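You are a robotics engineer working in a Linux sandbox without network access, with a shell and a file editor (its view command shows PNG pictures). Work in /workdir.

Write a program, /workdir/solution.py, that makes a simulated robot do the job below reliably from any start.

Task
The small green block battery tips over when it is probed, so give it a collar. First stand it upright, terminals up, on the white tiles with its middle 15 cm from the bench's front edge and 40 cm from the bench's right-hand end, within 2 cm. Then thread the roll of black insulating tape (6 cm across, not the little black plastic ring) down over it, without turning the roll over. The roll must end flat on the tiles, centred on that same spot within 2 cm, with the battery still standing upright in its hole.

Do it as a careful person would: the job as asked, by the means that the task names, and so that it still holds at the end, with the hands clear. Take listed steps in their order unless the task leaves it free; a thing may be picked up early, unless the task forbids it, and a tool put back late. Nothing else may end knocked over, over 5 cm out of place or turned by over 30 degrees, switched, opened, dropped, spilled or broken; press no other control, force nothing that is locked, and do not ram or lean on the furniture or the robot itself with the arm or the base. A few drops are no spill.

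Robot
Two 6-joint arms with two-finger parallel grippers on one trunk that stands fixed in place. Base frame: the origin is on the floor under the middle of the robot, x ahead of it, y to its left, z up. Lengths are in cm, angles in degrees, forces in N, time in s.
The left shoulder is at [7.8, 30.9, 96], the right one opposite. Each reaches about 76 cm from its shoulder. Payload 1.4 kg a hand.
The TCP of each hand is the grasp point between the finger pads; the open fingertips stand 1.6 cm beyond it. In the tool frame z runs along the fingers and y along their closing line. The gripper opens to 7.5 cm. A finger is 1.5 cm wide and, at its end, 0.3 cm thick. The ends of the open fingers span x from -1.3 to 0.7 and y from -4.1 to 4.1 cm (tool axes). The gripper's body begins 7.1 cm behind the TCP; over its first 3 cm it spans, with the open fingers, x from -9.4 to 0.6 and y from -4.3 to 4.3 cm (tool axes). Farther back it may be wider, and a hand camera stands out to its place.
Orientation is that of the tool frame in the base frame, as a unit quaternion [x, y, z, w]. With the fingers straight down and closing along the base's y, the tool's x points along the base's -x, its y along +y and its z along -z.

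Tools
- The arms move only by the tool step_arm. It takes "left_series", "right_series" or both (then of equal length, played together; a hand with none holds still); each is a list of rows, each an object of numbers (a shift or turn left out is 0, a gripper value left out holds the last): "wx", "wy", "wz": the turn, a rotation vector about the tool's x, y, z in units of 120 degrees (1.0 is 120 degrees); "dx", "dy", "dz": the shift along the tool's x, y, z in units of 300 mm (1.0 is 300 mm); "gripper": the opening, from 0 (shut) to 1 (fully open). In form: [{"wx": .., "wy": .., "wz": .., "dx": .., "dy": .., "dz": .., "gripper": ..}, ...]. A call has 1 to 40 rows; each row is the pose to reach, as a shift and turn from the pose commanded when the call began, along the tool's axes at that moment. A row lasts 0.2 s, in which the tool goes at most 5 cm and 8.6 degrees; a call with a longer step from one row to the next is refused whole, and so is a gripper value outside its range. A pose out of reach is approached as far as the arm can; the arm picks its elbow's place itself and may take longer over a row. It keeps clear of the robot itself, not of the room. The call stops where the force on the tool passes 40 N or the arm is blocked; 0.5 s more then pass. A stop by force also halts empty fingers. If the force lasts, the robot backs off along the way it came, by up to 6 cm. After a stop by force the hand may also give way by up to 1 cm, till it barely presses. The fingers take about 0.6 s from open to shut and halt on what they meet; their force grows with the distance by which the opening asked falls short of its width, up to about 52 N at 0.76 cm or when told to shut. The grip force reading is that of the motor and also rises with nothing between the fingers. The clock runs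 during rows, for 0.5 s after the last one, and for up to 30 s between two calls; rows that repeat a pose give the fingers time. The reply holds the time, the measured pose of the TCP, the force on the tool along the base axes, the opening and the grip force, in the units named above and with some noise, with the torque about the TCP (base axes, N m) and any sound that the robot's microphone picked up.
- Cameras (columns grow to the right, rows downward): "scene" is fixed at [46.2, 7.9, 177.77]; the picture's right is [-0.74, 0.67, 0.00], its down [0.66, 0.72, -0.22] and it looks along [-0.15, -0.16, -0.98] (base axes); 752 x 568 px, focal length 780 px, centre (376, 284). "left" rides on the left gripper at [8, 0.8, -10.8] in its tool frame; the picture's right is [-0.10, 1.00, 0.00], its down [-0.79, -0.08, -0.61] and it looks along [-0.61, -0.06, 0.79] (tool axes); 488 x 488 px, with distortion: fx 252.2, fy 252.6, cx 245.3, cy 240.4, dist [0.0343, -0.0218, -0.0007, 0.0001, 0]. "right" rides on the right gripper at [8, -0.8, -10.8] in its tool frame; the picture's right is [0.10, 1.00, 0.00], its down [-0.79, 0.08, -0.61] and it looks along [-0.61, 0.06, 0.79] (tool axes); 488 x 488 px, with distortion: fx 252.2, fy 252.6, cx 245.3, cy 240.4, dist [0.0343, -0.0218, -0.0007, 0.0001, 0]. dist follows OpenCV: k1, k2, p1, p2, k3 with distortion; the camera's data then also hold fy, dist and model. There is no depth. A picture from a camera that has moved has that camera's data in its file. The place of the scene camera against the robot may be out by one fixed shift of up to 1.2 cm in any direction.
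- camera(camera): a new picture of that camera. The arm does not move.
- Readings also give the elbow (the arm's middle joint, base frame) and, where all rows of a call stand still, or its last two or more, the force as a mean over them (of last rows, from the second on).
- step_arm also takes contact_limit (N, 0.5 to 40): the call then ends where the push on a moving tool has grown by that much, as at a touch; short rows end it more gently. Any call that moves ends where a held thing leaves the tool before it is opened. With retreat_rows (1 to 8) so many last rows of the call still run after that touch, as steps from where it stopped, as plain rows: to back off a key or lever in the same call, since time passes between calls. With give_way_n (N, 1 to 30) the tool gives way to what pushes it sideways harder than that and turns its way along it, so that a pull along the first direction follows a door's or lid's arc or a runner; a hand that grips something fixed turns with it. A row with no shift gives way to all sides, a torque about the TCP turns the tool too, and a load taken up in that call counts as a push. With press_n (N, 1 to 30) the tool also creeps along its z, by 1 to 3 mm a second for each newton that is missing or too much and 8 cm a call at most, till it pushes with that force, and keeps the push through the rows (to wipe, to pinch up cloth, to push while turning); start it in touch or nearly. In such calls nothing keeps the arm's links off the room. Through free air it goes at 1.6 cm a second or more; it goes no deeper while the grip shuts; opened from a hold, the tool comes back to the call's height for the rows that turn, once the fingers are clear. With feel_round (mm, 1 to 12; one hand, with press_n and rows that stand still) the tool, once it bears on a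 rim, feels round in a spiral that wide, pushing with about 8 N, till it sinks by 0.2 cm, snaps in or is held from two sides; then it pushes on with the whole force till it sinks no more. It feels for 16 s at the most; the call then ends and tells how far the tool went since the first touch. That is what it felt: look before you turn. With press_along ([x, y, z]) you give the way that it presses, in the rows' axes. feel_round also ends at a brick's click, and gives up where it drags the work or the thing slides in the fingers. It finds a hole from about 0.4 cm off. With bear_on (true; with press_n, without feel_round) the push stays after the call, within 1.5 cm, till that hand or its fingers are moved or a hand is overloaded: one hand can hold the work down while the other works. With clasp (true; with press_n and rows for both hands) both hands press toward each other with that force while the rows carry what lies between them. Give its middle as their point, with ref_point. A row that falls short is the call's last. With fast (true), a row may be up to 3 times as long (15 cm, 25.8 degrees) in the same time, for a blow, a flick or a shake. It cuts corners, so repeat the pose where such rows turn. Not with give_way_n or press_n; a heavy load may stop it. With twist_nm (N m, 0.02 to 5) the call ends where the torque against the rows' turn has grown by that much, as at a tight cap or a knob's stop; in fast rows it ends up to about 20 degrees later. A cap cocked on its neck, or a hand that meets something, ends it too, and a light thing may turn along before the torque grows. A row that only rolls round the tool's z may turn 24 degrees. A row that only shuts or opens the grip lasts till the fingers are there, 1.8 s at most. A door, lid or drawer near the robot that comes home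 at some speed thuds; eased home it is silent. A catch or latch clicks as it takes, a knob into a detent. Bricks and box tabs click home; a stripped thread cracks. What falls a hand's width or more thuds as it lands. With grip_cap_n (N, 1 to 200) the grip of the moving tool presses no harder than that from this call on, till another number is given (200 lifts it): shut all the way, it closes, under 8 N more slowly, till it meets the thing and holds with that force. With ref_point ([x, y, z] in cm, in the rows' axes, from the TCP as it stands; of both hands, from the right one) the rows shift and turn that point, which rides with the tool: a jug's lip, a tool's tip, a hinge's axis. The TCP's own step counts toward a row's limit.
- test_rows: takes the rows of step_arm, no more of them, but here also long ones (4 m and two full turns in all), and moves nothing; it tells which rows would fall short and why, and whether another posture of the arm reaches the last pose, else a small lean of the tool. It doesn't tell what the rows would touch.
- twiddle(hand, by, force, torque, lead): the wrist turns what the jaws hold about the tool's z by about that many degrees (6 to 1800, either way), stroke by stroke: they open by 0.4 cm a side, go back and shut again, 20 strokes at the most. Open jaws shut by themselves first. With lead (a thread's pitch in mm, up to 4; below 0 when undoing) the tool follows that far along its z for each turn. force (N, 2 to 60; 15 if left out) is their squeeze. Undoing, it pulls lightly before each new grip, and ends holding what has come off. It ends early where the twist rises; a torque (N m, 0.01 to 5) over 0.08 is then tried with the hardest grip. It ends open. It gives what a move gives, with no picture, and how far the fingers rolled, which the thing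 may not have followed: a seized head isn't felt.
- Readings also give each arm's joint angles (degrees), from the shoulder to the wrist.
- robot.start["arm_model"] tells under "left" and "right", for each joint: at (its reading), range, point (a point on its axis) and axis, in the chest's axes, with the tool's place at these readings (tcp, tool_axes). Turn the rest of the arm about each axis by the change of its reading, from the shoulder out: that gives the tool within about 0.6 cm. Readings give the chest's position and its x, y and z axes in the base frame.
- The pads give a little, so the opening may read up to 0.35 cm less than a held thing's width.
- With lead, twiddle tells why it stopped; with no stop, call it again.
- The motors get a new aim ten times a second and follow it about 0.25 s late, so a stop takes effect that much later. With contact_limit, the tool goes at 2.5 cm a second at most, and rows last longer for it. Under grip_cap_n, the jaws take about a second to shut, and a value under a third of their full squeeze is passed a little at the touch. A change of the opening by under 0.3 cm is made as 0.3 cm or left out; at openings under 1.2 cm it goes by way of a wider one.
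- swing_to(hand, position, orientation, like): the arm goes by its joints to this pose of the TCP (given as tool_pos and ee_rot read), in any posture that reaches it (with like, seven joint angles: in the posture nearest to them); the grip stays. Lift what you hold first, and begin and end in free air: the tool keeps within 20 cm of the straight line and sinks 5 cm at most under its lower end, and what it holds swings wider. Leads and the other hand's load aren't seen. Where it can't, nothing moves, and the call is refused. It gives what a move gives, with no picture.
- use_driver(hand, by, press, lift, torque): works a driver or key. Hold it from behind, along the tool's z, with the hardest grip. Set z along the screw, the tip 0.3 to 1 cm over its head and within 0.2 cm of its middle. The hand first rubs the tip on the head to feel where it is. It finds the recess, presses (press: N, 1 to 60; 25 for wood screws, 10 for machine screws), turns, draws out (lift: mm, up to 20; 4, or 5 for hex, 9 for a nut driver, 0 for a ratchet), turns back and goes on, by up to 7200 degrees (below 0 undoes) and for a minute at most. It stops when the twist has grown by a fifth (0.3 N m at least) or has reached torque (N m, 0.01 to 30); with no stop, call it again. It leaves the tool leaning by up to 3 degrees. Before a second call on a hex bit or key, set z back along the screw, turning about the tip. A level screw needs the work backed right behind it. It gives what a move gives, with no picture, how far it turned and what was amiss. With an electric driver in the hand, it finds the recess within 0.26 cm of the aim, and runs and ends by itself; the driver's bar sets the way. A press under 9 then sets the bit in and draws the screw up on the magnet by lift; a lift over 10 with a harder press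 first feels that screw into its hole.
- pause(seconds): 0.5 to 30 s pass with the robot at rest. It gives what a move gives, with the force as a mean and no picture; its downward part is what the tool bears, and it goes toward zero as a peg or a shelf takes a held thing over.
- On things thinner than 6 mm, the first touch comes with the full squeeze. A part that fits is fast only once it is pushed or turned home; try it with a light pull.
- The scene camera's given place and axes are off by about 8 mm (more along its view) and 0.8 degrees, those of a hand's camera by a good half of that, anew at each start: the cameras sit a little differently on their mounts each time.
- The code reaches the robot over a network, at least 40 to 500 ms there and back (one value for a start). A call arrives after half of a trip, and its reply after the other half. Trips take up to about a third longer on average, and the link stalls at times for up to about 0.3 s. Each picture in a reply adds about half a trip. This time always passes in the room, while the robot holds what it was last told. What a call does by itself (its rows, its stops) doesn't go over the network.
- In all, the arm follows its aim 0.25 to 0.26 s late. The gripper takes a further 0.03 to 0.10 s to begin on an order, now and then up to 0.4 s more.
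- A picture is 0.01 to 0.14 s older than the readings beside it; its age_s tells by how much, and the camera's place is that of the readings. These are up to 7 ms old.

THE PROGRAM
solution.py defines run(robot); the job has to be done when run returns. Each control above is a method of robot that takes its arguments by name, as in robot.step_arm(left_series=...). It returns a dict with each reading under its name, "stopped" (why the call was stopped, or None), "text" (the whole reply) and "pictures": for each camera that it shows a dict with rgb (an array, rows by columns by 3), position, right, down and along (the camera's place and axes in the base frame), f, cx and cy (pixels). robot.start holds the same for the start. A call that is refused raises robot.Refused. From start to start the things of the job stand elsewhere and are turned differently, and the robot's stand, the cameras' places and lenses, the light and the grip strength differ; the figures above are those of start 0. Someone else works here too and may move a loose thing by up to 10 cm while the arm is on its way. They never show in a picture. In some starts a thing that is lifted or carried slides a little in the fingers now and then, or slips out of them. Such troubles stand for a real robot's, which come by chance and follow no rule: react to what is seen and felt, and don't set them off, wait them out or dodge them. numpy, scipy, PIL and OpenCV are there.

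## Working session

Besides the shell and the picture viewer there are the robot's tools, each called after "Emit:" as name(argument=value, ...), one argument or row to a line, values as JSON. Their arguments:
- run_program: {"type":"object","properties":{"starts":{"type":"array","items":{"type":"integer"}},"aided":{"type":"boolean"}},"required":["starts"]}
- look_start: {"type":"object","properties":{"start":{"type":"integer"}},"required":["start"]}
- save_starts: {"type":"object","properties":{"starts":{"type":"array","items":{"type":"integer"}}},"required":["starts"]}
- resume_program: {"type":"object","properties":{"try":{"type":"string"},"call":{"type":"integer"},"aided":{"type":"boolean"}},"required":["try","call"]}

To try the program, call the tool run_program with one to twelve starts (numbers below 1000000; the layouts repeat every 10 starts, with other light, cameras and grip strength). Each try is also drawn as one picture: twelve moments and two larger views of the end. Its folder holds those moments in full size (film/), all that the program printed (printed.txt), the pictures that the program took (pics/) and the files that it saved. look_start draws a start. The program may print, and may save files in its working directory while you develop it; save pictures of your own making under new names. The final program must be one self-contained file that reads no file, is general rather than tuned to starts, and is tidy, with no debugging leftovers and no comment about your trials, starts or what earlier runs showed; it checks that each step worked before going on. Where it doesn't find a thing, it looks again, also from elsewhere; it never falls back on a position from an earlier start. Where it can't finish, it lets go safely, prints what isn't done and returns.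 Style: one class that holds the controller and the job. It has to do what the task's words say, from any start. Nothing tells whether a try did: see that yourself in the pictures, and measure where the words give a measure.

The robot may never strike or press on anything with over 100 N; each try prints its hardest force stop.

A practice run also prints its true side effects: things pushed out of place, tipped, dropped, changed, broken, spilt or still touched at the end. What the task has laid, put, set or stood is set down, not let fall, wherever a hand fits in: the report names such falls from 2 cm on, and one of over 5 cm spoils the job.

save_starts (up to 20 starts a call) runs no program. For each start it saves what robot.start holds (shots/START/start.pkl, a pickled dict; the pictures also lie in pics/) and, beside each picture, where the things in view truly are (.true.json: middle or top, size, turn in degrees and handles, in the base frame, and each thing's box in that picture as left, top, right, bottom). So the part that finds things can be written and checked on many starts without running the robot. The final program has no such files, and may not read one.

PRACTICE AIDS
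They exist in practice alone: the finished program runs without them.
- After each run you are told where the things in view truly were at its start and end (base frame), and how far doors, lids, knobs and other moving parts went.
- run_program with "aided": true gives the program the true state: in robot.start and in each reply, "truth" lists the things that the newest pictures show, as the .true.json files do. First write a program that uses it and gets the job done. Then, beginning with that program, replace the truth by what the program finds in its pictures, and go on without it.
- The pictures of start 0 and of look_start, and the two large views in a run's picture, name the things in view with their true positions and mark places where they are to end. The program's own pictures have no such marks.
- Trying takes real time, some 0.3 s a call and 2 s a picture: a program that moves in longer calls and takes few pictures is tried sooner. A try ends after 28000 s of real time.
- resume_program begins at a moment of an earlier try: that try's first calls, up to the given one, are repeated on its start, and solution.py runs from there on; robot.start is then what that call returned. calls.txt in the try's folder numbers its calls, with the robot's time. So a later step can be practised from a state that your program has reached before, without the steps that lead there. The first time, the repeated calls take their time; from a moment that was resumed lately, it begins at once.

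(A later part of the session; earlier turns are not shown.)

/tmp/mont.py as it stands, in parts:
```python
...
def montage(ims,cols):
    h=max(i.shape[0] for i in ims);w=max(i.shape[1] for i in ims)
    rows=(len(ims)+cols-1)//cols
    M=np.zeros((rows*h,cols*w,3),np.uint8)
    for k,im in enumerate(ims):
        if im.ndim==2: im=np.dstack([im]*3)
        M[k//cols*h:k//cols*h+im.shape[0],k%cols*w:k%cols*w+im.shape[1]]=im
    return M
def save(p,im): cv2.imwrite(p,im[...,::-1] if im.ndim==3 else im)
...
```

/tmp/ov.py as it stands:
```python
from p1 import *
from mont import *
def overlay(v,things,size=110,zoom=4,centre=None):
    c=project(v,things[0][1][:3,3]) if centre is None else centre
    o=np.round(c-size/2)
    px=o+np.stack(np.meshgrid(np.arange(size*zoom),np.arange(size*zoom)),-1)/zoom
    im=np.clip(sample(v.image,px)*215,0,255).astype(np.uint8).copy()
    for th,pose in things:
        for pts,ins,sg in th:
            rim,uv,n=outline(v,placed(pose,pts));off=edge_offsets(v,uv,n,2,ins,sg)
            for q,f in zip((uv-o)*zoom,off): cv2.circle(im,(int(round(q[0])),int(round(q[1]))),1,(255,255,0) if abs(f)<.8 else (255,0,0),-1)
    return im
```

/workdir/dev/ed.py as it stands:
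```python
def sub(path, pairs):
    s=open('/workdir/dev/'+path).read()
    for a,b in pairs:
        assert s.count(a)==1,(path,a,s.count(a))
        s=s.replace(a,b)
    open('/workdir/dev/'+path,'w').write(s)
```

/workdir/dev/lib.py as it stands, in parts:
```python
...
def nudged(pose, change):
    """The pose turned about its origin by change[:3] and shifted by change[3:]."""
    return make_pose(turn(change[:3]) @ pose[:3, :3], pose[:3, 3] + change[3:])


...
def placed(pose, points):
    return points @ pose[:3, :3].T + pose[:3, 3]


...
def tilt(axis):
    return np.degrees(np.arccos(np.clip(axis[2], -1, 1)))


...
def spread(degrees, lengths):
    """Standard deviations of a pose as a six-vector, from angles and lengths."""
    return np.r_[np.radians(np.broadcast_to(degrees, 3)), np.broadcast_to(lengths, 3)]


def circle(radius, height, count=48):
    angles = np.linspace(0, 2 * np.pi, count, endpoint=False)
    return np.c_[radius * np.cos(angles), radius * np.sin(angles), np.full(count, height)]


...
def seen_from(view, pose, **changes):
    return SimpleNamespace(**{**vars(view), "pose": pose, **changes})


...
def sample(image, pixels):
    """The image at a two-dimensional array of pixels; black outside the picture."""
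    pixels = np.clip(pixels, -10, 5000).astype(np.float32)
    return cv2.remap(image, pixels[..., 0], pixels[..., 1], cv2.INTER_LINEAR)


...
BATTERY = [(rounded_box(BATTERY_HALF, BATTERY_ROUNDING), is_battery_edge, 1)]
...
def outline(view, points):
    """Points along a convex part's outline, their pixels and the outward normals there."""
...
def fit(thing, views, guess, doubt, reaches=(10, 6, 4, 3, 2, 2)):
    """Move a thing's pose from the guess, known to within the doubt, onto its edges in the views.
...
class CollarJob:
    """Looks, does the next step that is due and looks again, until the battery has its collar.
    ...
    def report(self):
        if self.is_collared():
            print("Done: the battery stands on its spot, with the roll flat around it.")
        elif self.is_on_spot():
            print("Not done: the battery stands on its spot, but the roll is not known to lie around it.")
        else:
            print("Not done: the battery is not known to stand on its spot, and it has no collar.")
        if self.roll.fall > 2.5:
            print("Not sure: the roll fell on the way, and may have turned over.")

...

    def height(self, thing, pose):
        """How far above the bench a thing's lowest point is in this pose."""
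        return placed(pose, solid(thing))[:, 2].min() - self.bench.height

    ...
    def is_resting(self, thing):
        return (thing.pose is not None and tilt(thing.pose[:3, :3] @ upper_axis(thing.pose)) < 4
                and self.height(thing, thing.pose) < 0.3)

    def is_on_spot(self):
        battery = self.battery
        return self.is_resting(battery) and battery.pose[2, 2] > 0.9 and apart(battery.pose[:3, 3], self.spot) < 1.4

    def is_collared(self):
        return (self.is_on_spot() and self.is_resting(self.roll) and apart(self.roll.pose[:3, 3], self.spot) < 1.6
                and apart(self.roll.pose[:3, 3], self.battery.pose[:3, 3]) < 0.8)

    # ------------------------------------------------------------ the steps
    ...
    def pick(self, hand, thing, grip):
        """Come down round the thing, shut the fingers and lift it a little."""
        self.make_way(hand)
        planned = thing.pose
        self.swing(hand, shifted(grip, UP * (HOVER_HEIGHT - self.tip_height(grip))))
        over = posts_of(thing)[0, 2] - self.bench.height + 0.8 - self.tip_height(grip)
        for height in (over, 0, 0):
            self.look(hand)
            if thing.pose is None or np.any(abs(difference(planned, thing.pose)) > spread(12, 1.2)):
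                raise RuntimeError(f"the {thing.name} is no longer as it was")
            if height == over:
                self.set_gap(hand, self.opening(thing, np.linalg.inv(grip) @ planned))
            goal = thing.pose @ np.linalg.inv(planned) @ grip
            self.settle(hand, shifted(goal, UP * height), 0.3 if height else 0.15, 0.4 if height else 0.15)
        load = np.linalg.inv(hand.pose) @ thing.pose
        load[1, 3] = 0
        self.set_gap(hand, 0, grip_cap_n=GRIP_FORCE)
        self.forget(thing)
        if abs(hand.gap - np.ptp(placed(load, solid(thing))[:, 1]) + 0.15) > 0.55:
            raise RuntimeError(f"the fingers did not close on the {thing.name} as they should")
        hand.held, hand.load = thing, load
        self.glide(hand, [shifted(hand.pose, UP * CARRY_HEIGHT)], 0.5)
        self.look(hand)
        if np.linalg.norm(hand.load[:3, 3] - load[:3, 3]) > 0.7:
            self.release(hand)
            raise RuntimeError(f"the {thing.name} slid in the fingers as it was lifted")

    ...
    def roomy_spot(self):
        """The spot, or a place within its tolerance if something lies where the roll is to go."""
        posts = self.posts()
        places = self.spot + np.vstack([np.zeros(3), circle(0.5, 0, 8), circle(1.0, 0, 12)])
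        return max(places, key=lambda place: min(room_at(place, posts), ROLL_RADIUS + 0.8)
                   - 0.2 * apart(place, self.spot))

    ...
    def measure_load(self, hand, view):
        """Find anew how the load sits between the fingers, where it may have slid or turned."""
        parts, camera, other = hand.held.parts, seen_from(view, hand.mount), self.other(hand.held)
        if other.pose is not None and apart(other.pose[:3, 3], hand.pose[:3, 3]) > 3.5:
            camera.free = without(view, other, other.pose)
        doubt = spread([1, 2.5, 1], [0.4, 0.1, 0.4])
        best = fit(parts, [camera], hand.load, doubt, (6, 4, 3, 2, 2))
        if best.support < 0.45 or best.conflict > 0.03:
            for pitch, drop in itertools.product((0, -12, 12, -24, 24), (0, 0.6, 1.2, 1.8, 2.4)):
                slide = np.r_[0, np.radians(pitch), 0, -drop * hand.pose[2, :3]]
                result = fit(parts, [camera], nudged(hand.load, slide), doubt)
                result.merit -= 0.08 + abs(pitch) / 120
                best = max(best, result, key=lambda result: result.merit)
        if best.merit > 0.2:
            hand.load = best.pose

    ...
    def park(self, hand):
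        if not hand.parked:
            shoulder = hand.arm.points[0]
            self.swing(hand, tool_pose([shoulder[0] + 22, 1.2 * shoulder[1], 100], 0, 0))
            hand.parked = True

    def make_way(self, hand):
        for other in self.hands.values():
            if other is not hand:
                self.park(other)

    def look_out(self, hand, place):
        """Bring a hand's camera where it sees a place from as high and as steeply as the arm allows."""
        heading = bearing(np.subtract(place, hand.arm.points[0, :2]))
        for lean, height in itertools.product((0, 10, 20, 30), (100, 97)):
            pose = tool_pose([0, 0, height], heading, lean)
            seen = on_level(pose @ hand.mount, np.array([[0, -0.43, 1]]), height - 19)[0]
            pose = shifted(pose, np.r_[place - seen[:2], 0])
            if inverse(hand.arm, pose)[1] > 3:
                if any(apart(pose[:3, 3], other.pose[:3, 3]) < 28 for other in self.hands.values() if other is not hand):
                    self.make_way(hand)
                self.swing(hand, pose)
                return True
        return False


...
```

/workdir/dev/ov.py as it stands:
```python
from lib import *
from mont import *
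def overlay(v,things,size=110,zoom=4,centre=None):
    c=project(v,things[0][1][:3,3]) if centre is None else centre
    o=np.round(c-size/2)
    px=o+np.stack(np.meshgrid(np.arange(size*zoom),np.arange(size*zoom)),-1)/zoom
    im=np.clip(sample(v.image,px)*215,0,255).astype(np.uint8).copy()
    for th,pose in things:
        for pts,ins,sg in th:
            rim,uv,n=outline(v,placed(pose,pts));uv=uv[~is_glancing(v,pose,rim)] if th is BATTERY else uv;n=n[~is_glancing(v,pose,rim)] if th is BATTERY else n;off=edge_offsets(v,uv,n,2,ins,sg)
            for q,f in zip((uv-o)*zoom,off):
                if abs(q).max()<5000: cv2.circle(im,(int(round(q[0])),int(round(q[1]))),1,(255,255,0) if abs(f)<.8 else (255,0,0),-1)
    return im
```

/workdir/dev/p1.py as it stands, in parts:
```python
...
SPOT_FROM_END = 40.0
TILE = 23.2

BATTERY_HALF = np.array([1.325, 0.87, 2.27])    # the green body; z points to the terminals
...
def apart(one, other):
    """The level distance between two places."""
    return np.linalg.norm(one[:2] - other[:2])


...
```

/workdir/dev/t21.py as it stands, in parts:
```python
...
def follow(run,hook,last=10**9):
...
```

```bash
cd /workdir/dev; cat replay.py | head -60; cat > t40.py <<'E'
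from t21 import *
import lib
np.set_printoptions(precision=2,suppress=True,linewidth=250)
cases=[('013_start217',24),('011_start316',19),('012_start425',19),('011_start312',20),('011_start312',22)]
saved=[]
orig=CollarJob.measure_load
for run,call in cases:
    cur={}
    def ml(self,hand,view):
        cur['x']=(hand.load.copy(),hand.pose.copy(),seen_from(view,hand.mount),view,self.bench.height)
        orig(self,hand,view)
    CollarJob.measure_load=ml
    follow(run,lambda *a:None,call+1)
    load,pose,cam,view,H=cur['x'];cam=seen_from(cam,cam.pose,hand=None);view=seen_from(view,view.pose,hand=None)
    saved.append((run,call,load,pose,cam,view,H))
pickle.dump(saved,open('slid.pkl','wb'))
E
python t40.py; cat > t41.py <<'E'
from replay import *
np.set_printoptions(precision=2,suppress=True,linewidth=250)
ims=[]
for run,call,load,pose,cam,view,H in pickle.load(open('slid.pkl','rb')):
    doubt = spread([1, 2.5, 1], [0.4, 0.1, 0.4])
    def show(tag,r):
        P=pose@r.pose
        print(f"  {tag} s{r.support:.2f} c{r.conflict:.2f} m{r.merit:.2f} tilt {tilt(P[:3,2]):.1f} h {placed(P,BATTERY[0][0])[:,2].min()-H:.2f} in{r.pose[:3,3]}")
    print(run,call,load[:3,3]);r=fit(BATTERY,[cam],load,doubt,(6,4,3,2,2));show('first',r)
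    for pitch in (0,-12,12):
        rs=[fit(BATTERY,[cam],nudged(load,np.r_[0,np.radians(pitch),0,-drop*pose[2,:3]]),doubt) for drop in (0,.6,1.2,1.8,2.4)]
        r=max(rs,key=lambda r:r.merit);show(f'p{pitch}',r)
        im=np.clip(view.image*220,0,255).astype(np.uint8);k=4;o=np.array([245-60,140])
        im=cv2.resize(im[o[1]:o[1]+150,o[0]:o[0]+120],None,fx=k,fy=k,interpolation=cv2.INTER_CUBIC)
        rim,px,_=outline(cam,placed(r.pose,BATTERY[0][0]));fr=sample(cam.free,px[None])[0]>0.5
        for p,f in zip(px,fr): cv2.circle(im,tuple(((p-o+.5)*k).astype(int)),1,(255,0,255) if f else (255,255,0),-1)
        cv2.putText(im,f'{run[-3:]} p{pitch}',(5,20),0,.6,(0,0,255),2);ims.append(im)
save('m_a.png',montage(ims[:9],3)[:,:] if False else montage([ims[i] for i in (0,1,2,3,4,5,6,7)],4))
E
python t41.py
```

```text
"""replay.py RUN [first last [cols]] : feeds recorded replies to the run's own code or (NEW=1) the present code; draws looks."""
import sys,pickle,os
from ov import *
import lib
np.set_printoptions(precision=2,suppress=True,linewidth=200)
class Refused(Exception): pass
class End(BaseException): pass
class Fake:
    Refused=Refused
    def __init__(s,L,last=10**9): s.L=L;s.start=L[0][2];s.log=[0];s.last=last
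    def __getattr__(s,n):
        def g(**k):
            i=len(s.log)
            if i>=len(s.L) or i>s.last: raise End()
            if s.L[i][0]!=n or (n=='camera' and s.L[i][1]!=k): print('diverged at',i,n,s.L[i][0]);raise End()
            s.log.append(0)
            if 'refused' in s.L[i][2]: raise Refused(s.L[i][2]['refused'])
            return s.L[i][2]
        return g
def replay(run,last=10**9,hook=None):
    L=pickle.load(open(f'/workdir/runs/{run}/log.pkl','rb'));r=Fake(L,last);j=CollarJob(r);look=j.look
    def lk(h,**k):
        v=look(h,**k)
        if hook: hook(j,len(r.log),h,v)
        return v
    j.look=lk
    try: j.run()
    except End: pass
    return j,L
def things(j):
    out=[]
    for t in (j.battery,j.roll):
        for h in j.hands.values():
            if h.held is t: out.append((t.parts,h.pose@h.load))
        if t.pose is not None: out.append((t.parts,t.pose))
    return out
if __name__=='__main__':
    a,b=int(sys.argv[2]),int(sys.argv[3]);ims=[]
    def hook(j,i,h,v):
        if a<=i<=b:
            im=overlay(v,things(j),int(os.environ.get('S',300)),int(os.environ.get('Z',2)),np.array([250,int(os.environ.get('S',300))/2]))
            im=cv2.resize(im,(450,450),interpolation=cv2.INTER_AREA);cv2.putText(im,str(i),(5,25),0,.8,(255,0,255),2);ims.append(im)
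    replay(sys.argv[1],b,hook)
    save('m_a.png',montage(ims,4))
diverged at 2 pause cameraTraceback (most recent call last):
  File "/workdir/dev/t40.py", line 13, in <module>
    follow(run,lambda *a:None,call+1)
    ~~~~~~^^^^^^^^^^^^^^^^^^^^^^^^^^^
  File "/workdir/dev/t21.py", line 6, in follow
    j.find_bench();i=len(r.log)
    ~~~~~~~~~~~~^^
  File "/workdir/dev/lib.py", line 1069, in find_bench
    self.look_out(self.hands[name], place)
    ~~~~~~~~~~~~~^^^^^^^^^^^^^^^^^^^^^^^^^
  File "/workdir/dev/lib.py", line 1348, in look_out
    self.swing(hand, pose)
    ~~~~~~~~~~^^^^^^^^^^^^
  File "/workdir/dev/lib.py", line 1262, in swing
    self.check(hand, self.robot.pause(seconds=SWAY_TIME))
                     ~~~~~~~~~~~~~~~~^^^^^^^^^^^^^^^^^^^
  File "/workdir/dev/replay.py", line 15, in g
    if s.L[i][0]!=n or (n=='camera' and s.L[i][1]!=k): print('diverged at',i,n,s.L[i][0]);raise End()
                                                                                          ^^^^^^^^^^^
replay.End
Traceback (most recent call last):
  File "/workdir/dev/t41.py", line 4, in <module>
    for run,call,load,pose,cam,view,H in pickle.load(open('slid.pkl','rb')):
                                                     ~~~~^^^^^^^^^^^^^^^^^
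FileNotFoundError: [Errno 2] No such file or directory: 'slid.pkl'
```

View /workdir/dev/m_a.png

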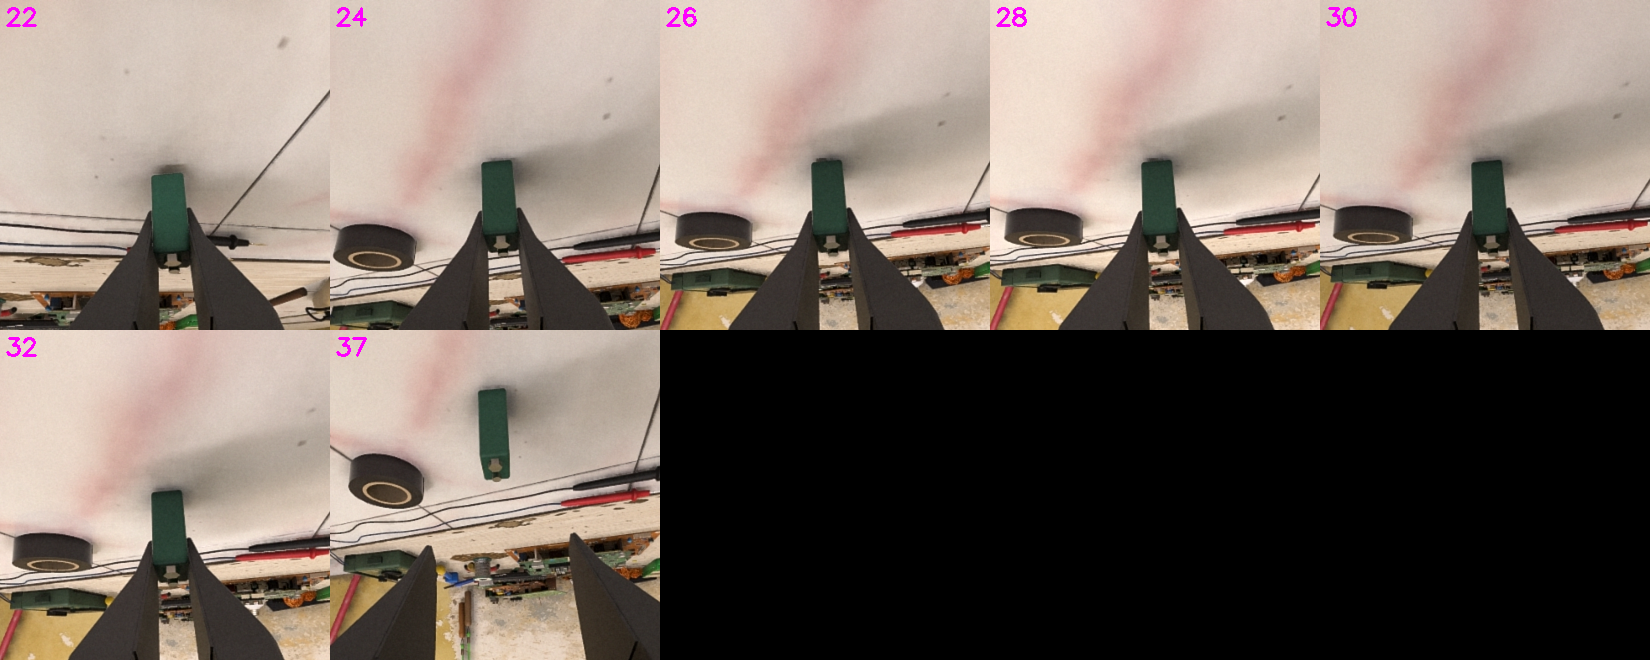

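```bash
cd /workdir/dev; python - <<'E'
from ed import sub
sub('replay.py',[("            if s.L[i][0]!=n or","            if n=='pause' and s.L[i][0]!=n: return s.L[i-1][2]\n            if s.L[i][0]!=n or")])
E
python t40.py && python t41.py
```

```text
013_start217 24 [0.15 0.03 1.09]
  first s0.54 c0.24 m0.05 tilt 0.3 h 0.77 in[0.18 0.03 1.4 ]
  p0 s0.88 c0.00 m0.88 tilt 0.2 h 0.02 in[0.5  0.02 2.08]
  p-12 s0.88 c0.00 m0.88 tilt 10.5 h -0.21 in[0.65 0.02 2.07]
  p12 s0.99 c0.00 m0.99 tilt 11.1 h -0.17 in[0.41 0.02 2.14]
011_start316 19 [ 0.08 -0.01  1.01]
  first s0.42 c0.34 m-0.26 tilt 0.7 h 1.02 in[ 0.27 -0.01  1.2 ]
  p0 s0.83 c0.00 m0.83 tilt 0.9 h 0.02 in[ 0.72 -0.01  2.09]
  p-12 s0.81 c0.00 m0.81 tilt 9.4 h -0.11 in[ 0.88 -0.01  2.08]
  p12 s0.98 c0.00 m0.98 tilt 10.7 h -0.08 in[ 0.54 -0.02  2.2 ]
012_start425 19 [-0.02 -0.03  0.89]
  first s0.53 c0.22 m0.09 tilt 1.2 h 2.14 in[ 0.2  -0.01  1.06]
  p0 s0.85 c0.00 m0.85 tilt 1.8 h 0.02 in[ 1.43 -0.    2.78]
  p-12 s0.82 c0.00 m0.82 tilt 9.3 h -0.14 in[ 1.53 -0.01  2.82]
  p12 s0.98 c0.00 m0.98 tilt 8.1 h 0.04 in[ 1.32 -0.    2.76]
011_start312 20 [-0.05  0.01  1.07]
  first s0.33 c0.58 m-0.83 tilt 0.6 h 0.89 in[-0.25  0.02  1.48]
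  p0 s0.84 c0.00 m0.84 tilt 0.9 h 0.06 in[-0.01  0.01  2.28]
  p-12 s0.86 c0.00 m0.86 tilt 9.6 h -0.05 in[0.21 0.01 2.24]
  p12 s0.85 c0.00 m0.85 tilt 11.0 h -0.04 in[-0.24  0.01  2.37]
011_start312 22 [-0.01  0.01  2.28]
  first s0.86 c0.00 m0.86 tilt 0.8 h 0.04 in[0.11 0.01 2.77]
  p0 s0.86 c0.00 m0.86 tilt 0.7 h 0.05 in[0.11 0.01 2.77]
  p-12 s0.86 c0.07 m0.71 tilt 9.0 h -0.11 in[0.29 0.01 2.8 ]
  p12 s0.78 c0.00 m0.78 tilt 10.4 h -0.09 in[-0.14  0.01  2.92]
```

View /workdir/dev/m_a.png

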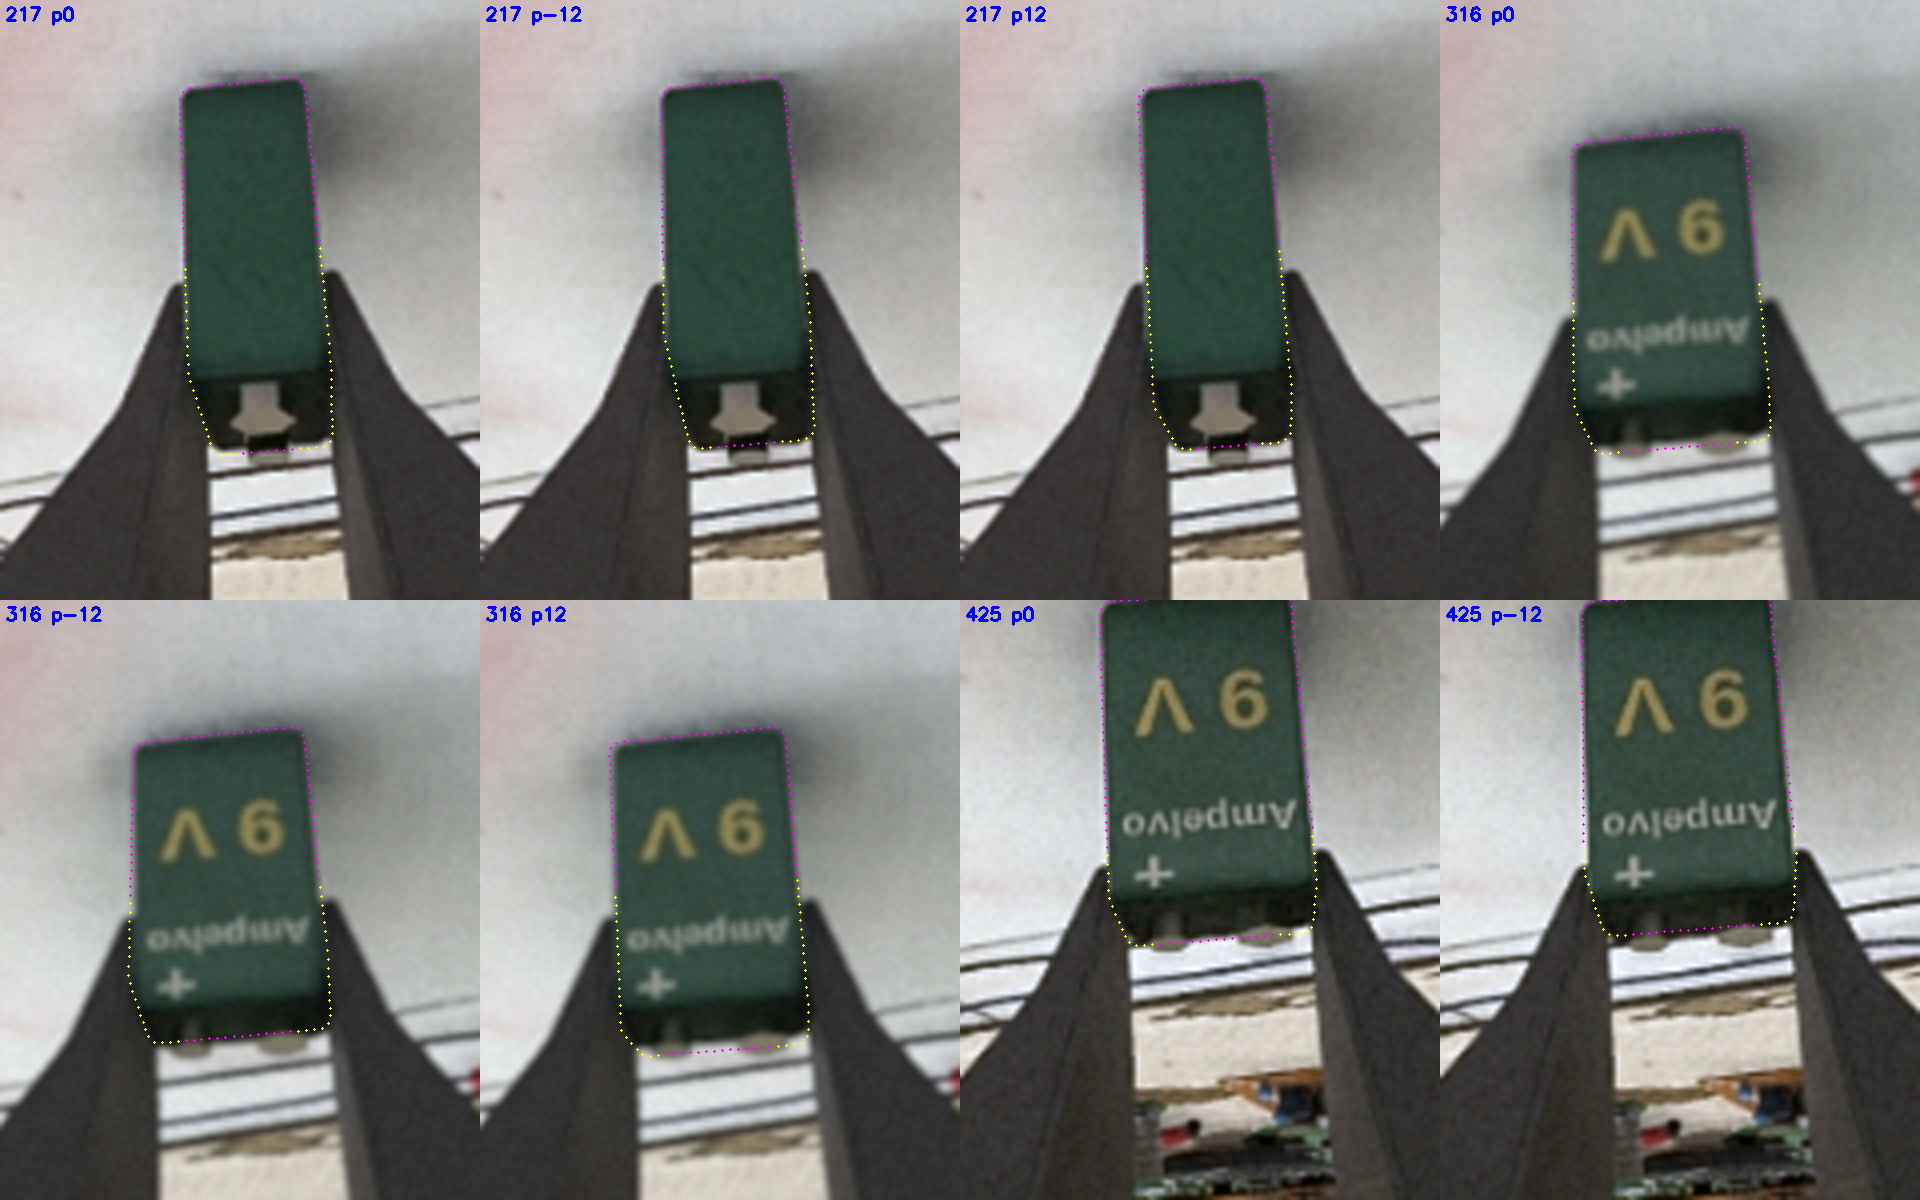

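```bash
cd /workdir/dev; python - <<'E'
from ed import sub
sub('p2.py',[
('''        if best.support < 0.45 or best.conflict > 0.03:
            for pitch, drop in itertools.product((0, -12, 12, -24, 24), (0, 0.6, 1.2, 1.8, 2.4)):
''','''        for pitches in ((0,), (-12, 12, -24, 24)):    # a turn is hard to see, and is assumed only if no slide fits
            if best.support > 0.45 and best.conflict < 0.03:
                break
            for pitch, drop in itertools.product(pitches, (0, 0.6, 1.2, 1.8, 2.4)):
'''),
('''                result.merit -= 0.08 + abs(pitch) / 120
''','''                result.merit -= 0.08 + abs(pitch) / 60
'''),
('''    def is_on_spot(self):
        battery = self.battery
        return self.is_resting(battery) and battery.pose[2, 2] > 0.9 and apart(battery.pose[:3, 3], self.spot) < 1.4
''','''    def is_on_spot(self, within=SPOT_TOLERANCE):
        battery = self.battery
        return self.is_resting(battery) and battery.pose[2, 2] > 0.9 and apart(battery.pose[:3, 3], self.spot) < within
'''),
('''        return (self.is_on_spot() and self.is_resting(self.roll) and apart(self.roll.pose[:3, 3], self.spot) < 1.6
                and apart(self.roll.pose[:3, 3], self.battery.pose[:3, 3]) < 0.8)
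''','''        roll = self.roll
        return (self.is_on_spot() and self.is_resting(roll) and apart(roll.pose[:3, 3], self.spot) < SPOT_TOLERANCE
                and apart(roll.pose[:3, 3], self.battery.pose[:3, 3]) < 1.0)
'''),
('''        if self.is_on_spot():
            moves = [(roll''','''        if self.is_on_spot(SPOT_TOLERANCE - 0.4):
            moves = [(roll'''),
("circle(0.5, 0, 8), circle(1.0, 0, 12)","circle(0.45, 0, 8), circle(0.9, 0, 12)"),
('''                if any(apart(pose[:3, 3], other.pose[:3, 3]) < 28 for other in self.hands.values() if other is not hand):
                    self.make_way(hand)
''','''                if apart(pose[:3, 3], self.partner(hand).pose[:3, 3]) < 28:
                    self.park(self.partner(hand))
'''),
('''    def make_way(self, hand):
        for other in self.hands.values():
            if other is not hand:
                self.park(other)

''',''),
('''        self.make_way(hand)
        planned''','''        self.park(self.partner(hand))
        planned'''),
('''    def height(self, thing, pose):''','''    def partner(self, hand):
        return next(other for other in self.hands.values() if other is not hand)

    def height(self, thing, pose):'''),
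])
sub('p1.py',[('''TILE = 23.2
''','''SPOT_TOLERANCE = 1.6    # leaves room for the error in measuring
TILE = 23.2
''')])
E
./build.sh dbg.py; awk 'length>120{print FILENAME": "FNR": "length}' p1.py p1b.py p1c.py p2.py; python -m pyflakes lib.py 2>&1 | head; cat t32.py | head -40
```

```text
python3.13: No module named pyflakes
from t21 import *
out={}
for s in range(210,220):
    rows=[]
    def hook(j,i,h,v):
        f=None
        if h.held:
            cam=seen_from(v,h.mount,free=beside_fingers(seen_from(v,h.mount),h.gap));f=fit(h.held.parts,[cam],h.load,spread(.01,.001),(2,))
        rows.append((i,h.held.name if h.held else None,h.load.copy() if h.held else None,(f.support,f.conflict) if f else None,j.battery.pose,j.roll.pose))
    follow(f'009_start{s}',hook,95 if s!=217 else 44);out[s]=rows
pickle.dump(out,open(sys.argv[1],'wb'))
```

```bash
cd /workdir/dev; cat > t42.py <<'E'
from t21 import *
for run,call in [('013_start217',24),('011_start316',19),('012_start425',19),('011_start312',22),('007_start5',23),('007_start3',24),('007_start4',24)]:
    def hook(j,i,h,v):
        if h.held is j.battery:
            P=h.pose@h.load;print(f'  {i} t{tilt(P[:3,2]):.1f} h{j.height(j.battery,P):.2f}',end='')
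    print(run,end='');follow(run,hook,call+1);print()
E
python t42.py
```

```text
013_start217  22 t0.8 h1.13  24 t0.2 h0.02
011_start316  17 t0.5 h1.39  19 t0.9 h0.02
012_start425  17 t0.9 h1.13  19 t1.8 h0.02
011_start312  18 t0.4 h0.97  20 t0.9 h0.06  22 t0.8 h0.04
007_start5  19 t0.2 h1.27  21 t0.7 h1.08  23 t0.2 h0.74
007_start3  18 t0.2 h1.31  20 t0.7 h1.07  22 t0.5 h0.36  24 t15.0 h-0.23
007_start4  22 t0.3 h1.17  24 t1.3 h0.05
```

Emit:
run_program(
  starts=[217,460,461,462,463,464,465,466,467,468,469,475],
  aided=true,
)

```text
start 217: the program ran to its end; ended at 140 s after 70 calls; force stops 0; side effects: none; picture: runs/014_start217/film.png
truly, at the start (base frame, cm): green block battery middle [56.0, 4.5, 82.0], turned 17.0 degrees; insulating tape middle [54.6, -11.6, 80.5], turned 153.0 degrees; black plastic ring middle [51.6, 16.0, 80.0], turned -90.0 degrees; black test probe middle [63.3, 10.1, 80.2], turned 91.0 degrees; red test probe middle [66.9, 8.6, 80.2], turned 87.0 degrees; black test lead middle [63.8, -20.8, 79.9]; blue test lead middle [66.5, -21.3, 79.9]
truly, at the end (base frame, cm): green block battery middle [49.8, 1.0, 82.0], turned 31.0 degrees; insulating tape middle [49.8, 1.0, 80.5], turned 153.0 degrees; black plastic ring middle [51.6, 16.0, 80.0], turned -90.0 degrees; black test lead middle [63.8, -20.8, 79.9]
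truly, parts that move: multimeter range dial turns from -120 (shut) to 80 (open) degrees: 0 at the start, 0 to 0 on the way, 0 at the end; multimeter zero knob turns from -90 (shut) to 90 (open) degrees: -60 at the start, -60 to -60 on the way, -60 at the end; desoldering pump plunger slides from 0 (shut) to 85 (open) mm: -0 at the start, -0 to -0 on the way, -0 at the end; red long-nose pliers handle turns from 0 (shut) to 18 (open) degrees: 18 at the start, 18 to 18 on the way, 18 at the end
Done: the battery stands on its spot, with the roll flat around it.

start 460: the program ran to its end; ended at 163 s after 69 calls; force stops 0; side effects: none; picture: runs/014_start460/film.png
truly, at the start (base frame, cm): green block battery middle [45.4, 1.9, 82.0], turned 59.0 degrees; tiled bench top [83.8, 35.5, 79.6], turned -90.0 degrees; insulating tape middle [43.2, -19.6, 80.5], turned -95.0 degrees; black test lead middle [68.8, -20.8, 79.9]; black plastic ring middle [56.6, 7.4, 80.0], turned -90.0 degrees; blue test lead middle [71.5, -21.3, 79.9]
truly, at the end (base frame, cm): green block battery middle [54.6, 0.9, 82.0], turned 60.0 degrees; tiled bench top [83.8, 35.5, 79.6], turned -90.0 degrees; insulating tape middle [54.6, 0.9, 80.5], turned -95.0 degrees
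truly, parts that move: multimeter range dial turns from -120 (shut) to 80 (open) degrees: 0 at the start, 0 to 0 on the way, 0 at the end; multimeter zero knob turns from -90 (shut) to 90 (open) degrees: -60 at the start, -60 to -60 on the way, -60 at the end
Done: the battery stands on its spot, with the roll flat around it.

start 461: the program ran to its end; ended at 167 s after 83 calls; force stops 0; side effects: none; picture: runs/014_start461/film.png
truly, at the start (base frame, cm): green block battery middle [43.3, 22.8, 82.0], turned -79.0 degrees; tiled bench top [78.8, 30.5, 79.6], turned -90.0 degrees; insulating tape middle [56.6, 4.9, 80.5], turned 99.0 degrees; black plastic ring middle [51.6, 29.6, 80.0], turned -90.0 degrees; black test probe middle [63.3, 5.1, 80.2], turned 91.0 degrees
truly, at the end (base frame, cm): green block battery middle [49.8, -4.1, 82.0], turned -90.0 degrees; tiled bench top [78.8, 30.5, 79.6], turned -90.0 degrees; insulating tape middle [49.9, -4.1, 80.5], turned 97.0 degrees; black plastic ring middle [51.6, 29.6, 80.0], turned -90.0 degrees; black test lead middle [63.8, -25.8, 79.9]; blue test lead middle [66.5, -26.3, 79.9]
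truly, parts that move: multimeter range dial turns from -120 (shut) to 80 (open) degrees: 0 at the start, 0 to 0 on the way, 0 at the end
Setback: the roll of tape is no longer as it was.
Done: the battery stands on its spot, with the roll flat around it.

start 462: the program ran to its end; ended at 129 s after 65 calls; force stops 0; side effects: none; picture: runs/014_start462/film.png
truly, at the start (base frame, cm): green block battery middle [40.5, 6.6, 82.0], turned -177.0 degrees; insulating tape middle [34.3, -8.2, 80.5], turned -59.0 degrees; black plastic ring middle [40.4, 12.0, 80.0], turned -90.0 degrees; black test lead middle [58.8, -30.8, 79.9]; black test probe middle [58.3, 0.1, 80.2], turned 91.0 degrees; soldering iron cord middle [62.3, 45.3, 80.5]; red test probe middle [61.9, -1.4, 80.2], turned 87.0 degrees; blue test lead middle [61.5, -31.3, 79.9]; blue rag middle [67.9, 43.0, 81.0], its own corners [[71.0, 49.2, 79.7], [79.5, 37.4, 81.7], [69.2, 40.5, 83.4], [57.6, 53.6, 80.0]], 27% lying open
truly, at the end (base frame, cm): green block battery middle [44.8, -9.1, 82.0], turned 180.0 degrees; tiled bench top [73.8, 25.5, 79.6], turned -90.0 degrees; insulating tape middle [45.0, -9.2, 80.5], turned -59.0 degrees; black plastic ring middle [40.4, 12.0, 80.0], turned -90.0 degrees; black test lead middle [58.8, -30.8, 79.9]; blue test lead middle [61.5, -31.3, 79.9]; soldering iron cord middle [62.3, 45.3, 80.5]; blue rag middle [67.9, 43.0, 81.0], its own corners [[71.0, 49.2, 79.7], [79.5, 37.4, 81.7], [69.2, 40.5, 83.4], [57.6, 53.6, 80.0]], 27% lying open
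truly, parts that move: multimeter range dial turns from -120 (shut) to 80 (open) degrees: 0 at the start, 0 to 0 on the way, 0 at the end; multimeter zero knob turns from -90 (shut) to 90 (open) degrees: -60 at the start, -60 to -60 on the way, -60 at the end
Done: the battery stands on its spot, with the roll flat around it.

start 463: the program ran to its end; ended at 177 s after 85 calls; force stops 0; side effects: none; picture: runs/014_start463/film.png
truly, at the start (base frame, cm): green block battery middle [42.6, 25.2, 82.0], turned -49.0 degrees; insulating tape middle [53.0, -13.5, 80.5], turned 96.0 degrees; black plastic ring middle [49.8, 22.0, 80.0], turned -90.0 degrees
truly, at the end (base frame, cm): green block battery middle [54.9, 0.9, 82.0], turned -45.0 degrees; tiled bench top [83.8, 35.5, 79.6], turned -90.0 degrees; insulating tape middle [55.0, 0.9, 80.5], turned 97.0 degrees; black plastic ring middle [49.8, 22.0, 80.0], turned -90.0 degrees
truly, parts that move: multimeter range dial turns from -120 (shut) to 80 (open) degrees: 0 at the start, 0 to 0 on the way, 0 at the end; multimeter zero knob turns from -90 (shut) to 90 (open) degrees: -60 at the start, -60 to -60 on the way, -60 at the end; desoldering pump plunger slides from 0 (shut) to 85 (open) mm: -0 at the start, -0 to -0 on the way, -0 at the end
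Done: the battery stands on its spot, with the roll flat around it.

start 464: the program ran to its end; ended at 141 s after 75 calls; force stops 0; side effects: none; picture: runs/014_start464/film.png
truly, at the start (base frame, cm): green block battery middle [51.9, 15.5, 82.0], turned -53.0 degrees; tiled bench top [83.8, 25.5, 79.6], turned -90.0 degrees; insulating tape middle [46.6, -4.1, 80.5], turned -75.0 degrees; black plastic ring middle [56.6, 22.6, 80.0], turned -90.0 degrees
truly, at the end (base frame, cm): green block battery middle [54.7, 9.1, 82.0], turned -30.0 degrees; tiled bench top [83.8, 25.5, 79.6], turned -90.0 degrees; insulating tape middle [54.7, 9.0, 80.5], turned -75.0 degrees; black plastic ring middle [56.6, 22.6, 80.0], turned -90.0 degrees
truly, parts that move: multimeter range dial turns from -120 (shut) to 80 (open) degrees: 0 at the start, 0 to 0 on the way, 0 at the end
Done: the battery stands on its spot, with the roll flat around it.

start 465: the program ran to its end; ended at 132 s after 68 calls; force stops 0; side effects: none; picture: runs/014_start465/film.png
truly, at the start (base frame, cm): green block battery middle [51.4, 10.5, 82.0], turned -84.0 degrees; tiled bench top [78.8, 25.5, 79.6], turned -90.0 degrees; insulating tape middle [45.2, 6.8, 80.5], turned 72.0 degrees; black plastic ring middle [51.6, 30.3, 80.0], turned -90.0 degrees; black test probe middle [63.3, 0.1, 80.2], turned 91.0 degrees
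truly, at the end (base frame, cm): green block battery middle [49.9, -9.1, 82.0], turned -120.0 degrees; tiled bench top [78.8, 25.5, 79.6], turned -90.0 degrees; insulating tape middle [49.8, -9.0, 80.5], turned 72.0 degrees; black plastic ring middle [51.6, 30.3, 80.0], turned -90.0 degrees; black test lead middle [63.8, -30.8, 79.9]; blue test lead middle [66.5, -31.3, 79.9]
truly, parts that move: multimeter range dial turns from -120 (shut) to 80 (open) degrees: 0 at the start, 0 to 0 on the way, 0 at the end; multimeter zero knob turns from -90 (shut) to 90 (open) degrees: -60 at the start, -60 to -60 on the way, -60 at the end
Done: the battery stands on its spot, with the roll flat around it.

start 466: the program ran to its end; ended at 207 s after 107 calls; force stops 0; side effects: none; picture: runs/014_start466/film.png
truly, at the start (base frame, cm): green block battery middle [45.4, 27.3, 82.0], turned -85.0 degrees; tiled bench top [78.8, 30.5, 79.6], turned -90.0 degrees; insulating tape middle [41.7, 9.0, 80.5], turned 104.0 degrees; black plastic ring middle [51.6, 31.7, 80.0], turned -90.0 degrees; black test probe middle [63.3, 5.1, 80.2], turned 91.0 degrees
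truly, at the end (base frame, cm): green block battery middle [49.8, -4.0, 82.0], turned -105.0 degrees; tiled bench top [78.8, 30.5, 79.6], turned -90.0 degrees; insulating tape middle [49.9, -4.0, 80.5], turned 108.0 degrees; black plastic ring middle [51.6, 31.7, 80.0], turned -90.0 degrees; black test lead middle [63.8, -25.8, 79.9]; blue test lead middle [66.5, -26.3, 79.9]
truly, parts that move: multimeter range dial turns from -120 (shut) to 80 (open) degrees: 0 at the start, 0 to 0 on the way, 0 at the end; multimeter zero knob turns from -90 (shut) to 90 (open) degrees: -60 at the start, -60 to -60 on the way, -60 at the end
Setback: the roll of tape is no longer as it was.
Done: the battery stands on its spot, with the roll flat around it.

start 467: the program ran to its end; ended at 140 s after 81 calls; force stops 0; side effects: none; picture: runs/014_start467/film.png
truly, at the start (base frame, cm): green block battery middle [56.0, 4.5, 82.0], turned 17.0 degrees; tiled bench top [78.8, 35.5, 79.6], turned -90.0 degrees; insulating tape middle [54.6, -11.6, 80.5], turned 153.0 degrees; black plastic ring middle [51.6, 16.0, 80.0], turned -90.0 degrees; black test probe middle [63.3, 10.1, 80.2], turned 91.0 degrees; black test lead middle [63.8, -20.8, 79.9]; blue test lead middle [66.5, -21.3, 79.9]; red test probe middle [66.9, 8.6, 80.2], turned 87.0 degrees
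truly, at the end (base frame, cm): green block battery middle [49.7, 0.8, 82.0], turned 30.0 degrees; insulating tape middle [49.7, 0.9, 80.5], turned 153.0 degrees; black plastic ring middle [51.6, 16.0, 80.0], turned -90.0 degrees; black test lead middle [63.8, -20.8, 79.9]
truly, parts that move: multimeter range dial turns from -120 (shut) to 80 (open) degrees: 0 at the start, 0 to 0 on the way, 0 at the end; multimeter zero knob turns from -90 (shut) to 90 (open) degrees: -60 at the start, -60 to -60 on the way, -60 at the end; desoldering pump plunger slides from 0 (shut) to 85 (open) mm: -0 at the start, -0 to -0 on the way, -0 at the end
Done: the battery stands on its spot, with the roll flat around it.

start 468: the program ran to its end; ended at 143 s after 76 calls; force stops 0; side effects: none; picture: runs/014_start468/film.png
truly, at the start (base frame, cm): green block battery middle [32.9, 2.8, 82.0], turned -7.0 degrees; tiled bench top [73.8, 30.5, 79.6], turned -90.0 degrees; insulating tape middle [39.6, -11.1, 80.5], turned 120.0 degrees; black test lead middle [58.8, -25.8, 79.9]; black plastic ring middle [51.4, 17.0, 80.0], turned -90.0 degrees; blue test lead middle [61.5, -26.3, 79.9]; black test probe middle [58.3, 5.1, 80.2], turned 91.0 degrees; red test probe middle [61.9, 3.6, 80.2], turned 87.0 degrees; multimeter range dial middle [71.3, -35.3, 83.8], turned to 0.0 degrees (shut -120.0, open 80.0)
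truly, at the end (base frame, cm): green block battery middle [44.6, -3.8, 82.0], turned -15.0 degrees; tiled bench top [73.8, 30.5, 79.6], turned -90.0 degrees; insulating tape middle [44.7, -3.9, 80.5], turned 118.0 degrees; black plastic ring middle [51.4, 17.0, 80.0], turned -90.0 degrees; black test lead middle [58.8, -25.8, 79.9]; blue test lead middle [61.5, -26.3, 79.9]; soldering iron cord middle [62.3, 50.3, 80.5]
truly, parts that move: multimeter range dial turns from -120 (shut) to 80 (open) degrees: 0 at the start, 0 to 0 on the way, 0 at the end; multimeter zero knob turns from -90 (shut) to 90 (open) degrees: -60 at the start, -60 to -60 on the way, -60 at the end
Setback: the roll of tape is no longer as it was.
Done: the battery stands on its spot, with the roll flat around it.

start 469: the program ran to its end; ended at 146 s after 65 calls; force stops 0; side effects: none; picture: runs/014_start469/film.png
truly, at the start (base frame, cm): green block battery middle [45.2, 32.5, 82.0], turned 127.0 degrees; insulating tape middle [44.2, 9.0, 80.5], turned 102.0 degrees; black plastic ring middle [51.6, 36.5, 80.0], turned -90.0 degrees; black test probe middle [63.3, 10.1, 80.2], turned 91.0 degrees; red test probe middle [66.9, 8.6, 80.2], turned 87.0 degrees
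truly, at the end (base frame, cm): green block battery middle [49.6, 0.9, 82.0], turned 135.0 degrees; insulating tape middle [49.5, 0.9, 80.5], turned 100.0 degrees; black plastic ring middle [51.6, 36.5, 80.0], turned -90.0 degrees; black test lead middle [63.8, -20.8, 79.9]
truly, parts that move: multimeter range dial turns from -120 (shut) to 80 (open) degrees: 0 at the start, 0 to 0 on the way, 0 at the end; multimeter zero knob turns from -90 (shut) to 90 (open) degrees: -60 at the start, -60 to -60 on the way, -60 at the end
Done: the battery stands on its spot, with the roll flat around it.

start 475: the program ran to its end; ended at 179 s after 89 calls; force stops 0; side effects: none; picture: runs/014_start475/film.png
truly, at the start (base frame, cm): green block battery middle [51.4, 10.5, 82.0], turned -84.0 degrees; insulating tape middle [45.2, 6.8, 80.5], turned 72.0 degrees; black plastic ring middle [51.6, 30.3, 80.0], turned -90.0 degrees; black test probe middle [63.3, 0.1, 80.2], turned 91.0 degrees; red test probe middle [66.9, -1.4, 80.2], turned 87.0 degrees
truly, at the end (base frame, cm): green block battery middle [49.8, -9.1, 82.0], turned -120.0 degrees; tiled bench top [78.8, 25.5, 79.6], turned -90.0 degrees; insulating tape middle [49.9, -9.0, 80.5], turned 74.0 degrees; black test lead middle [63.8, -30.8, 79.9]; blue test lead middle [66.5, -31.3, 79.9]; soldering iron cord middle [67.3, 45.3, 80.5]
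truly, parts that move: multimeter range dial turns from -120 (shut) to 80 (open) degrees: 0 at the start, 0 to 0 on the way, 0 at the end; multimeter zero knob turns from -90 (shut) to 90 (open) degrees: -60 at the start, -60 to -60 on the way, -60 at the end
Setback: the roll of tape is no longer as it was.
Done: the battery stands on its spot, with the roll flat around it.
```

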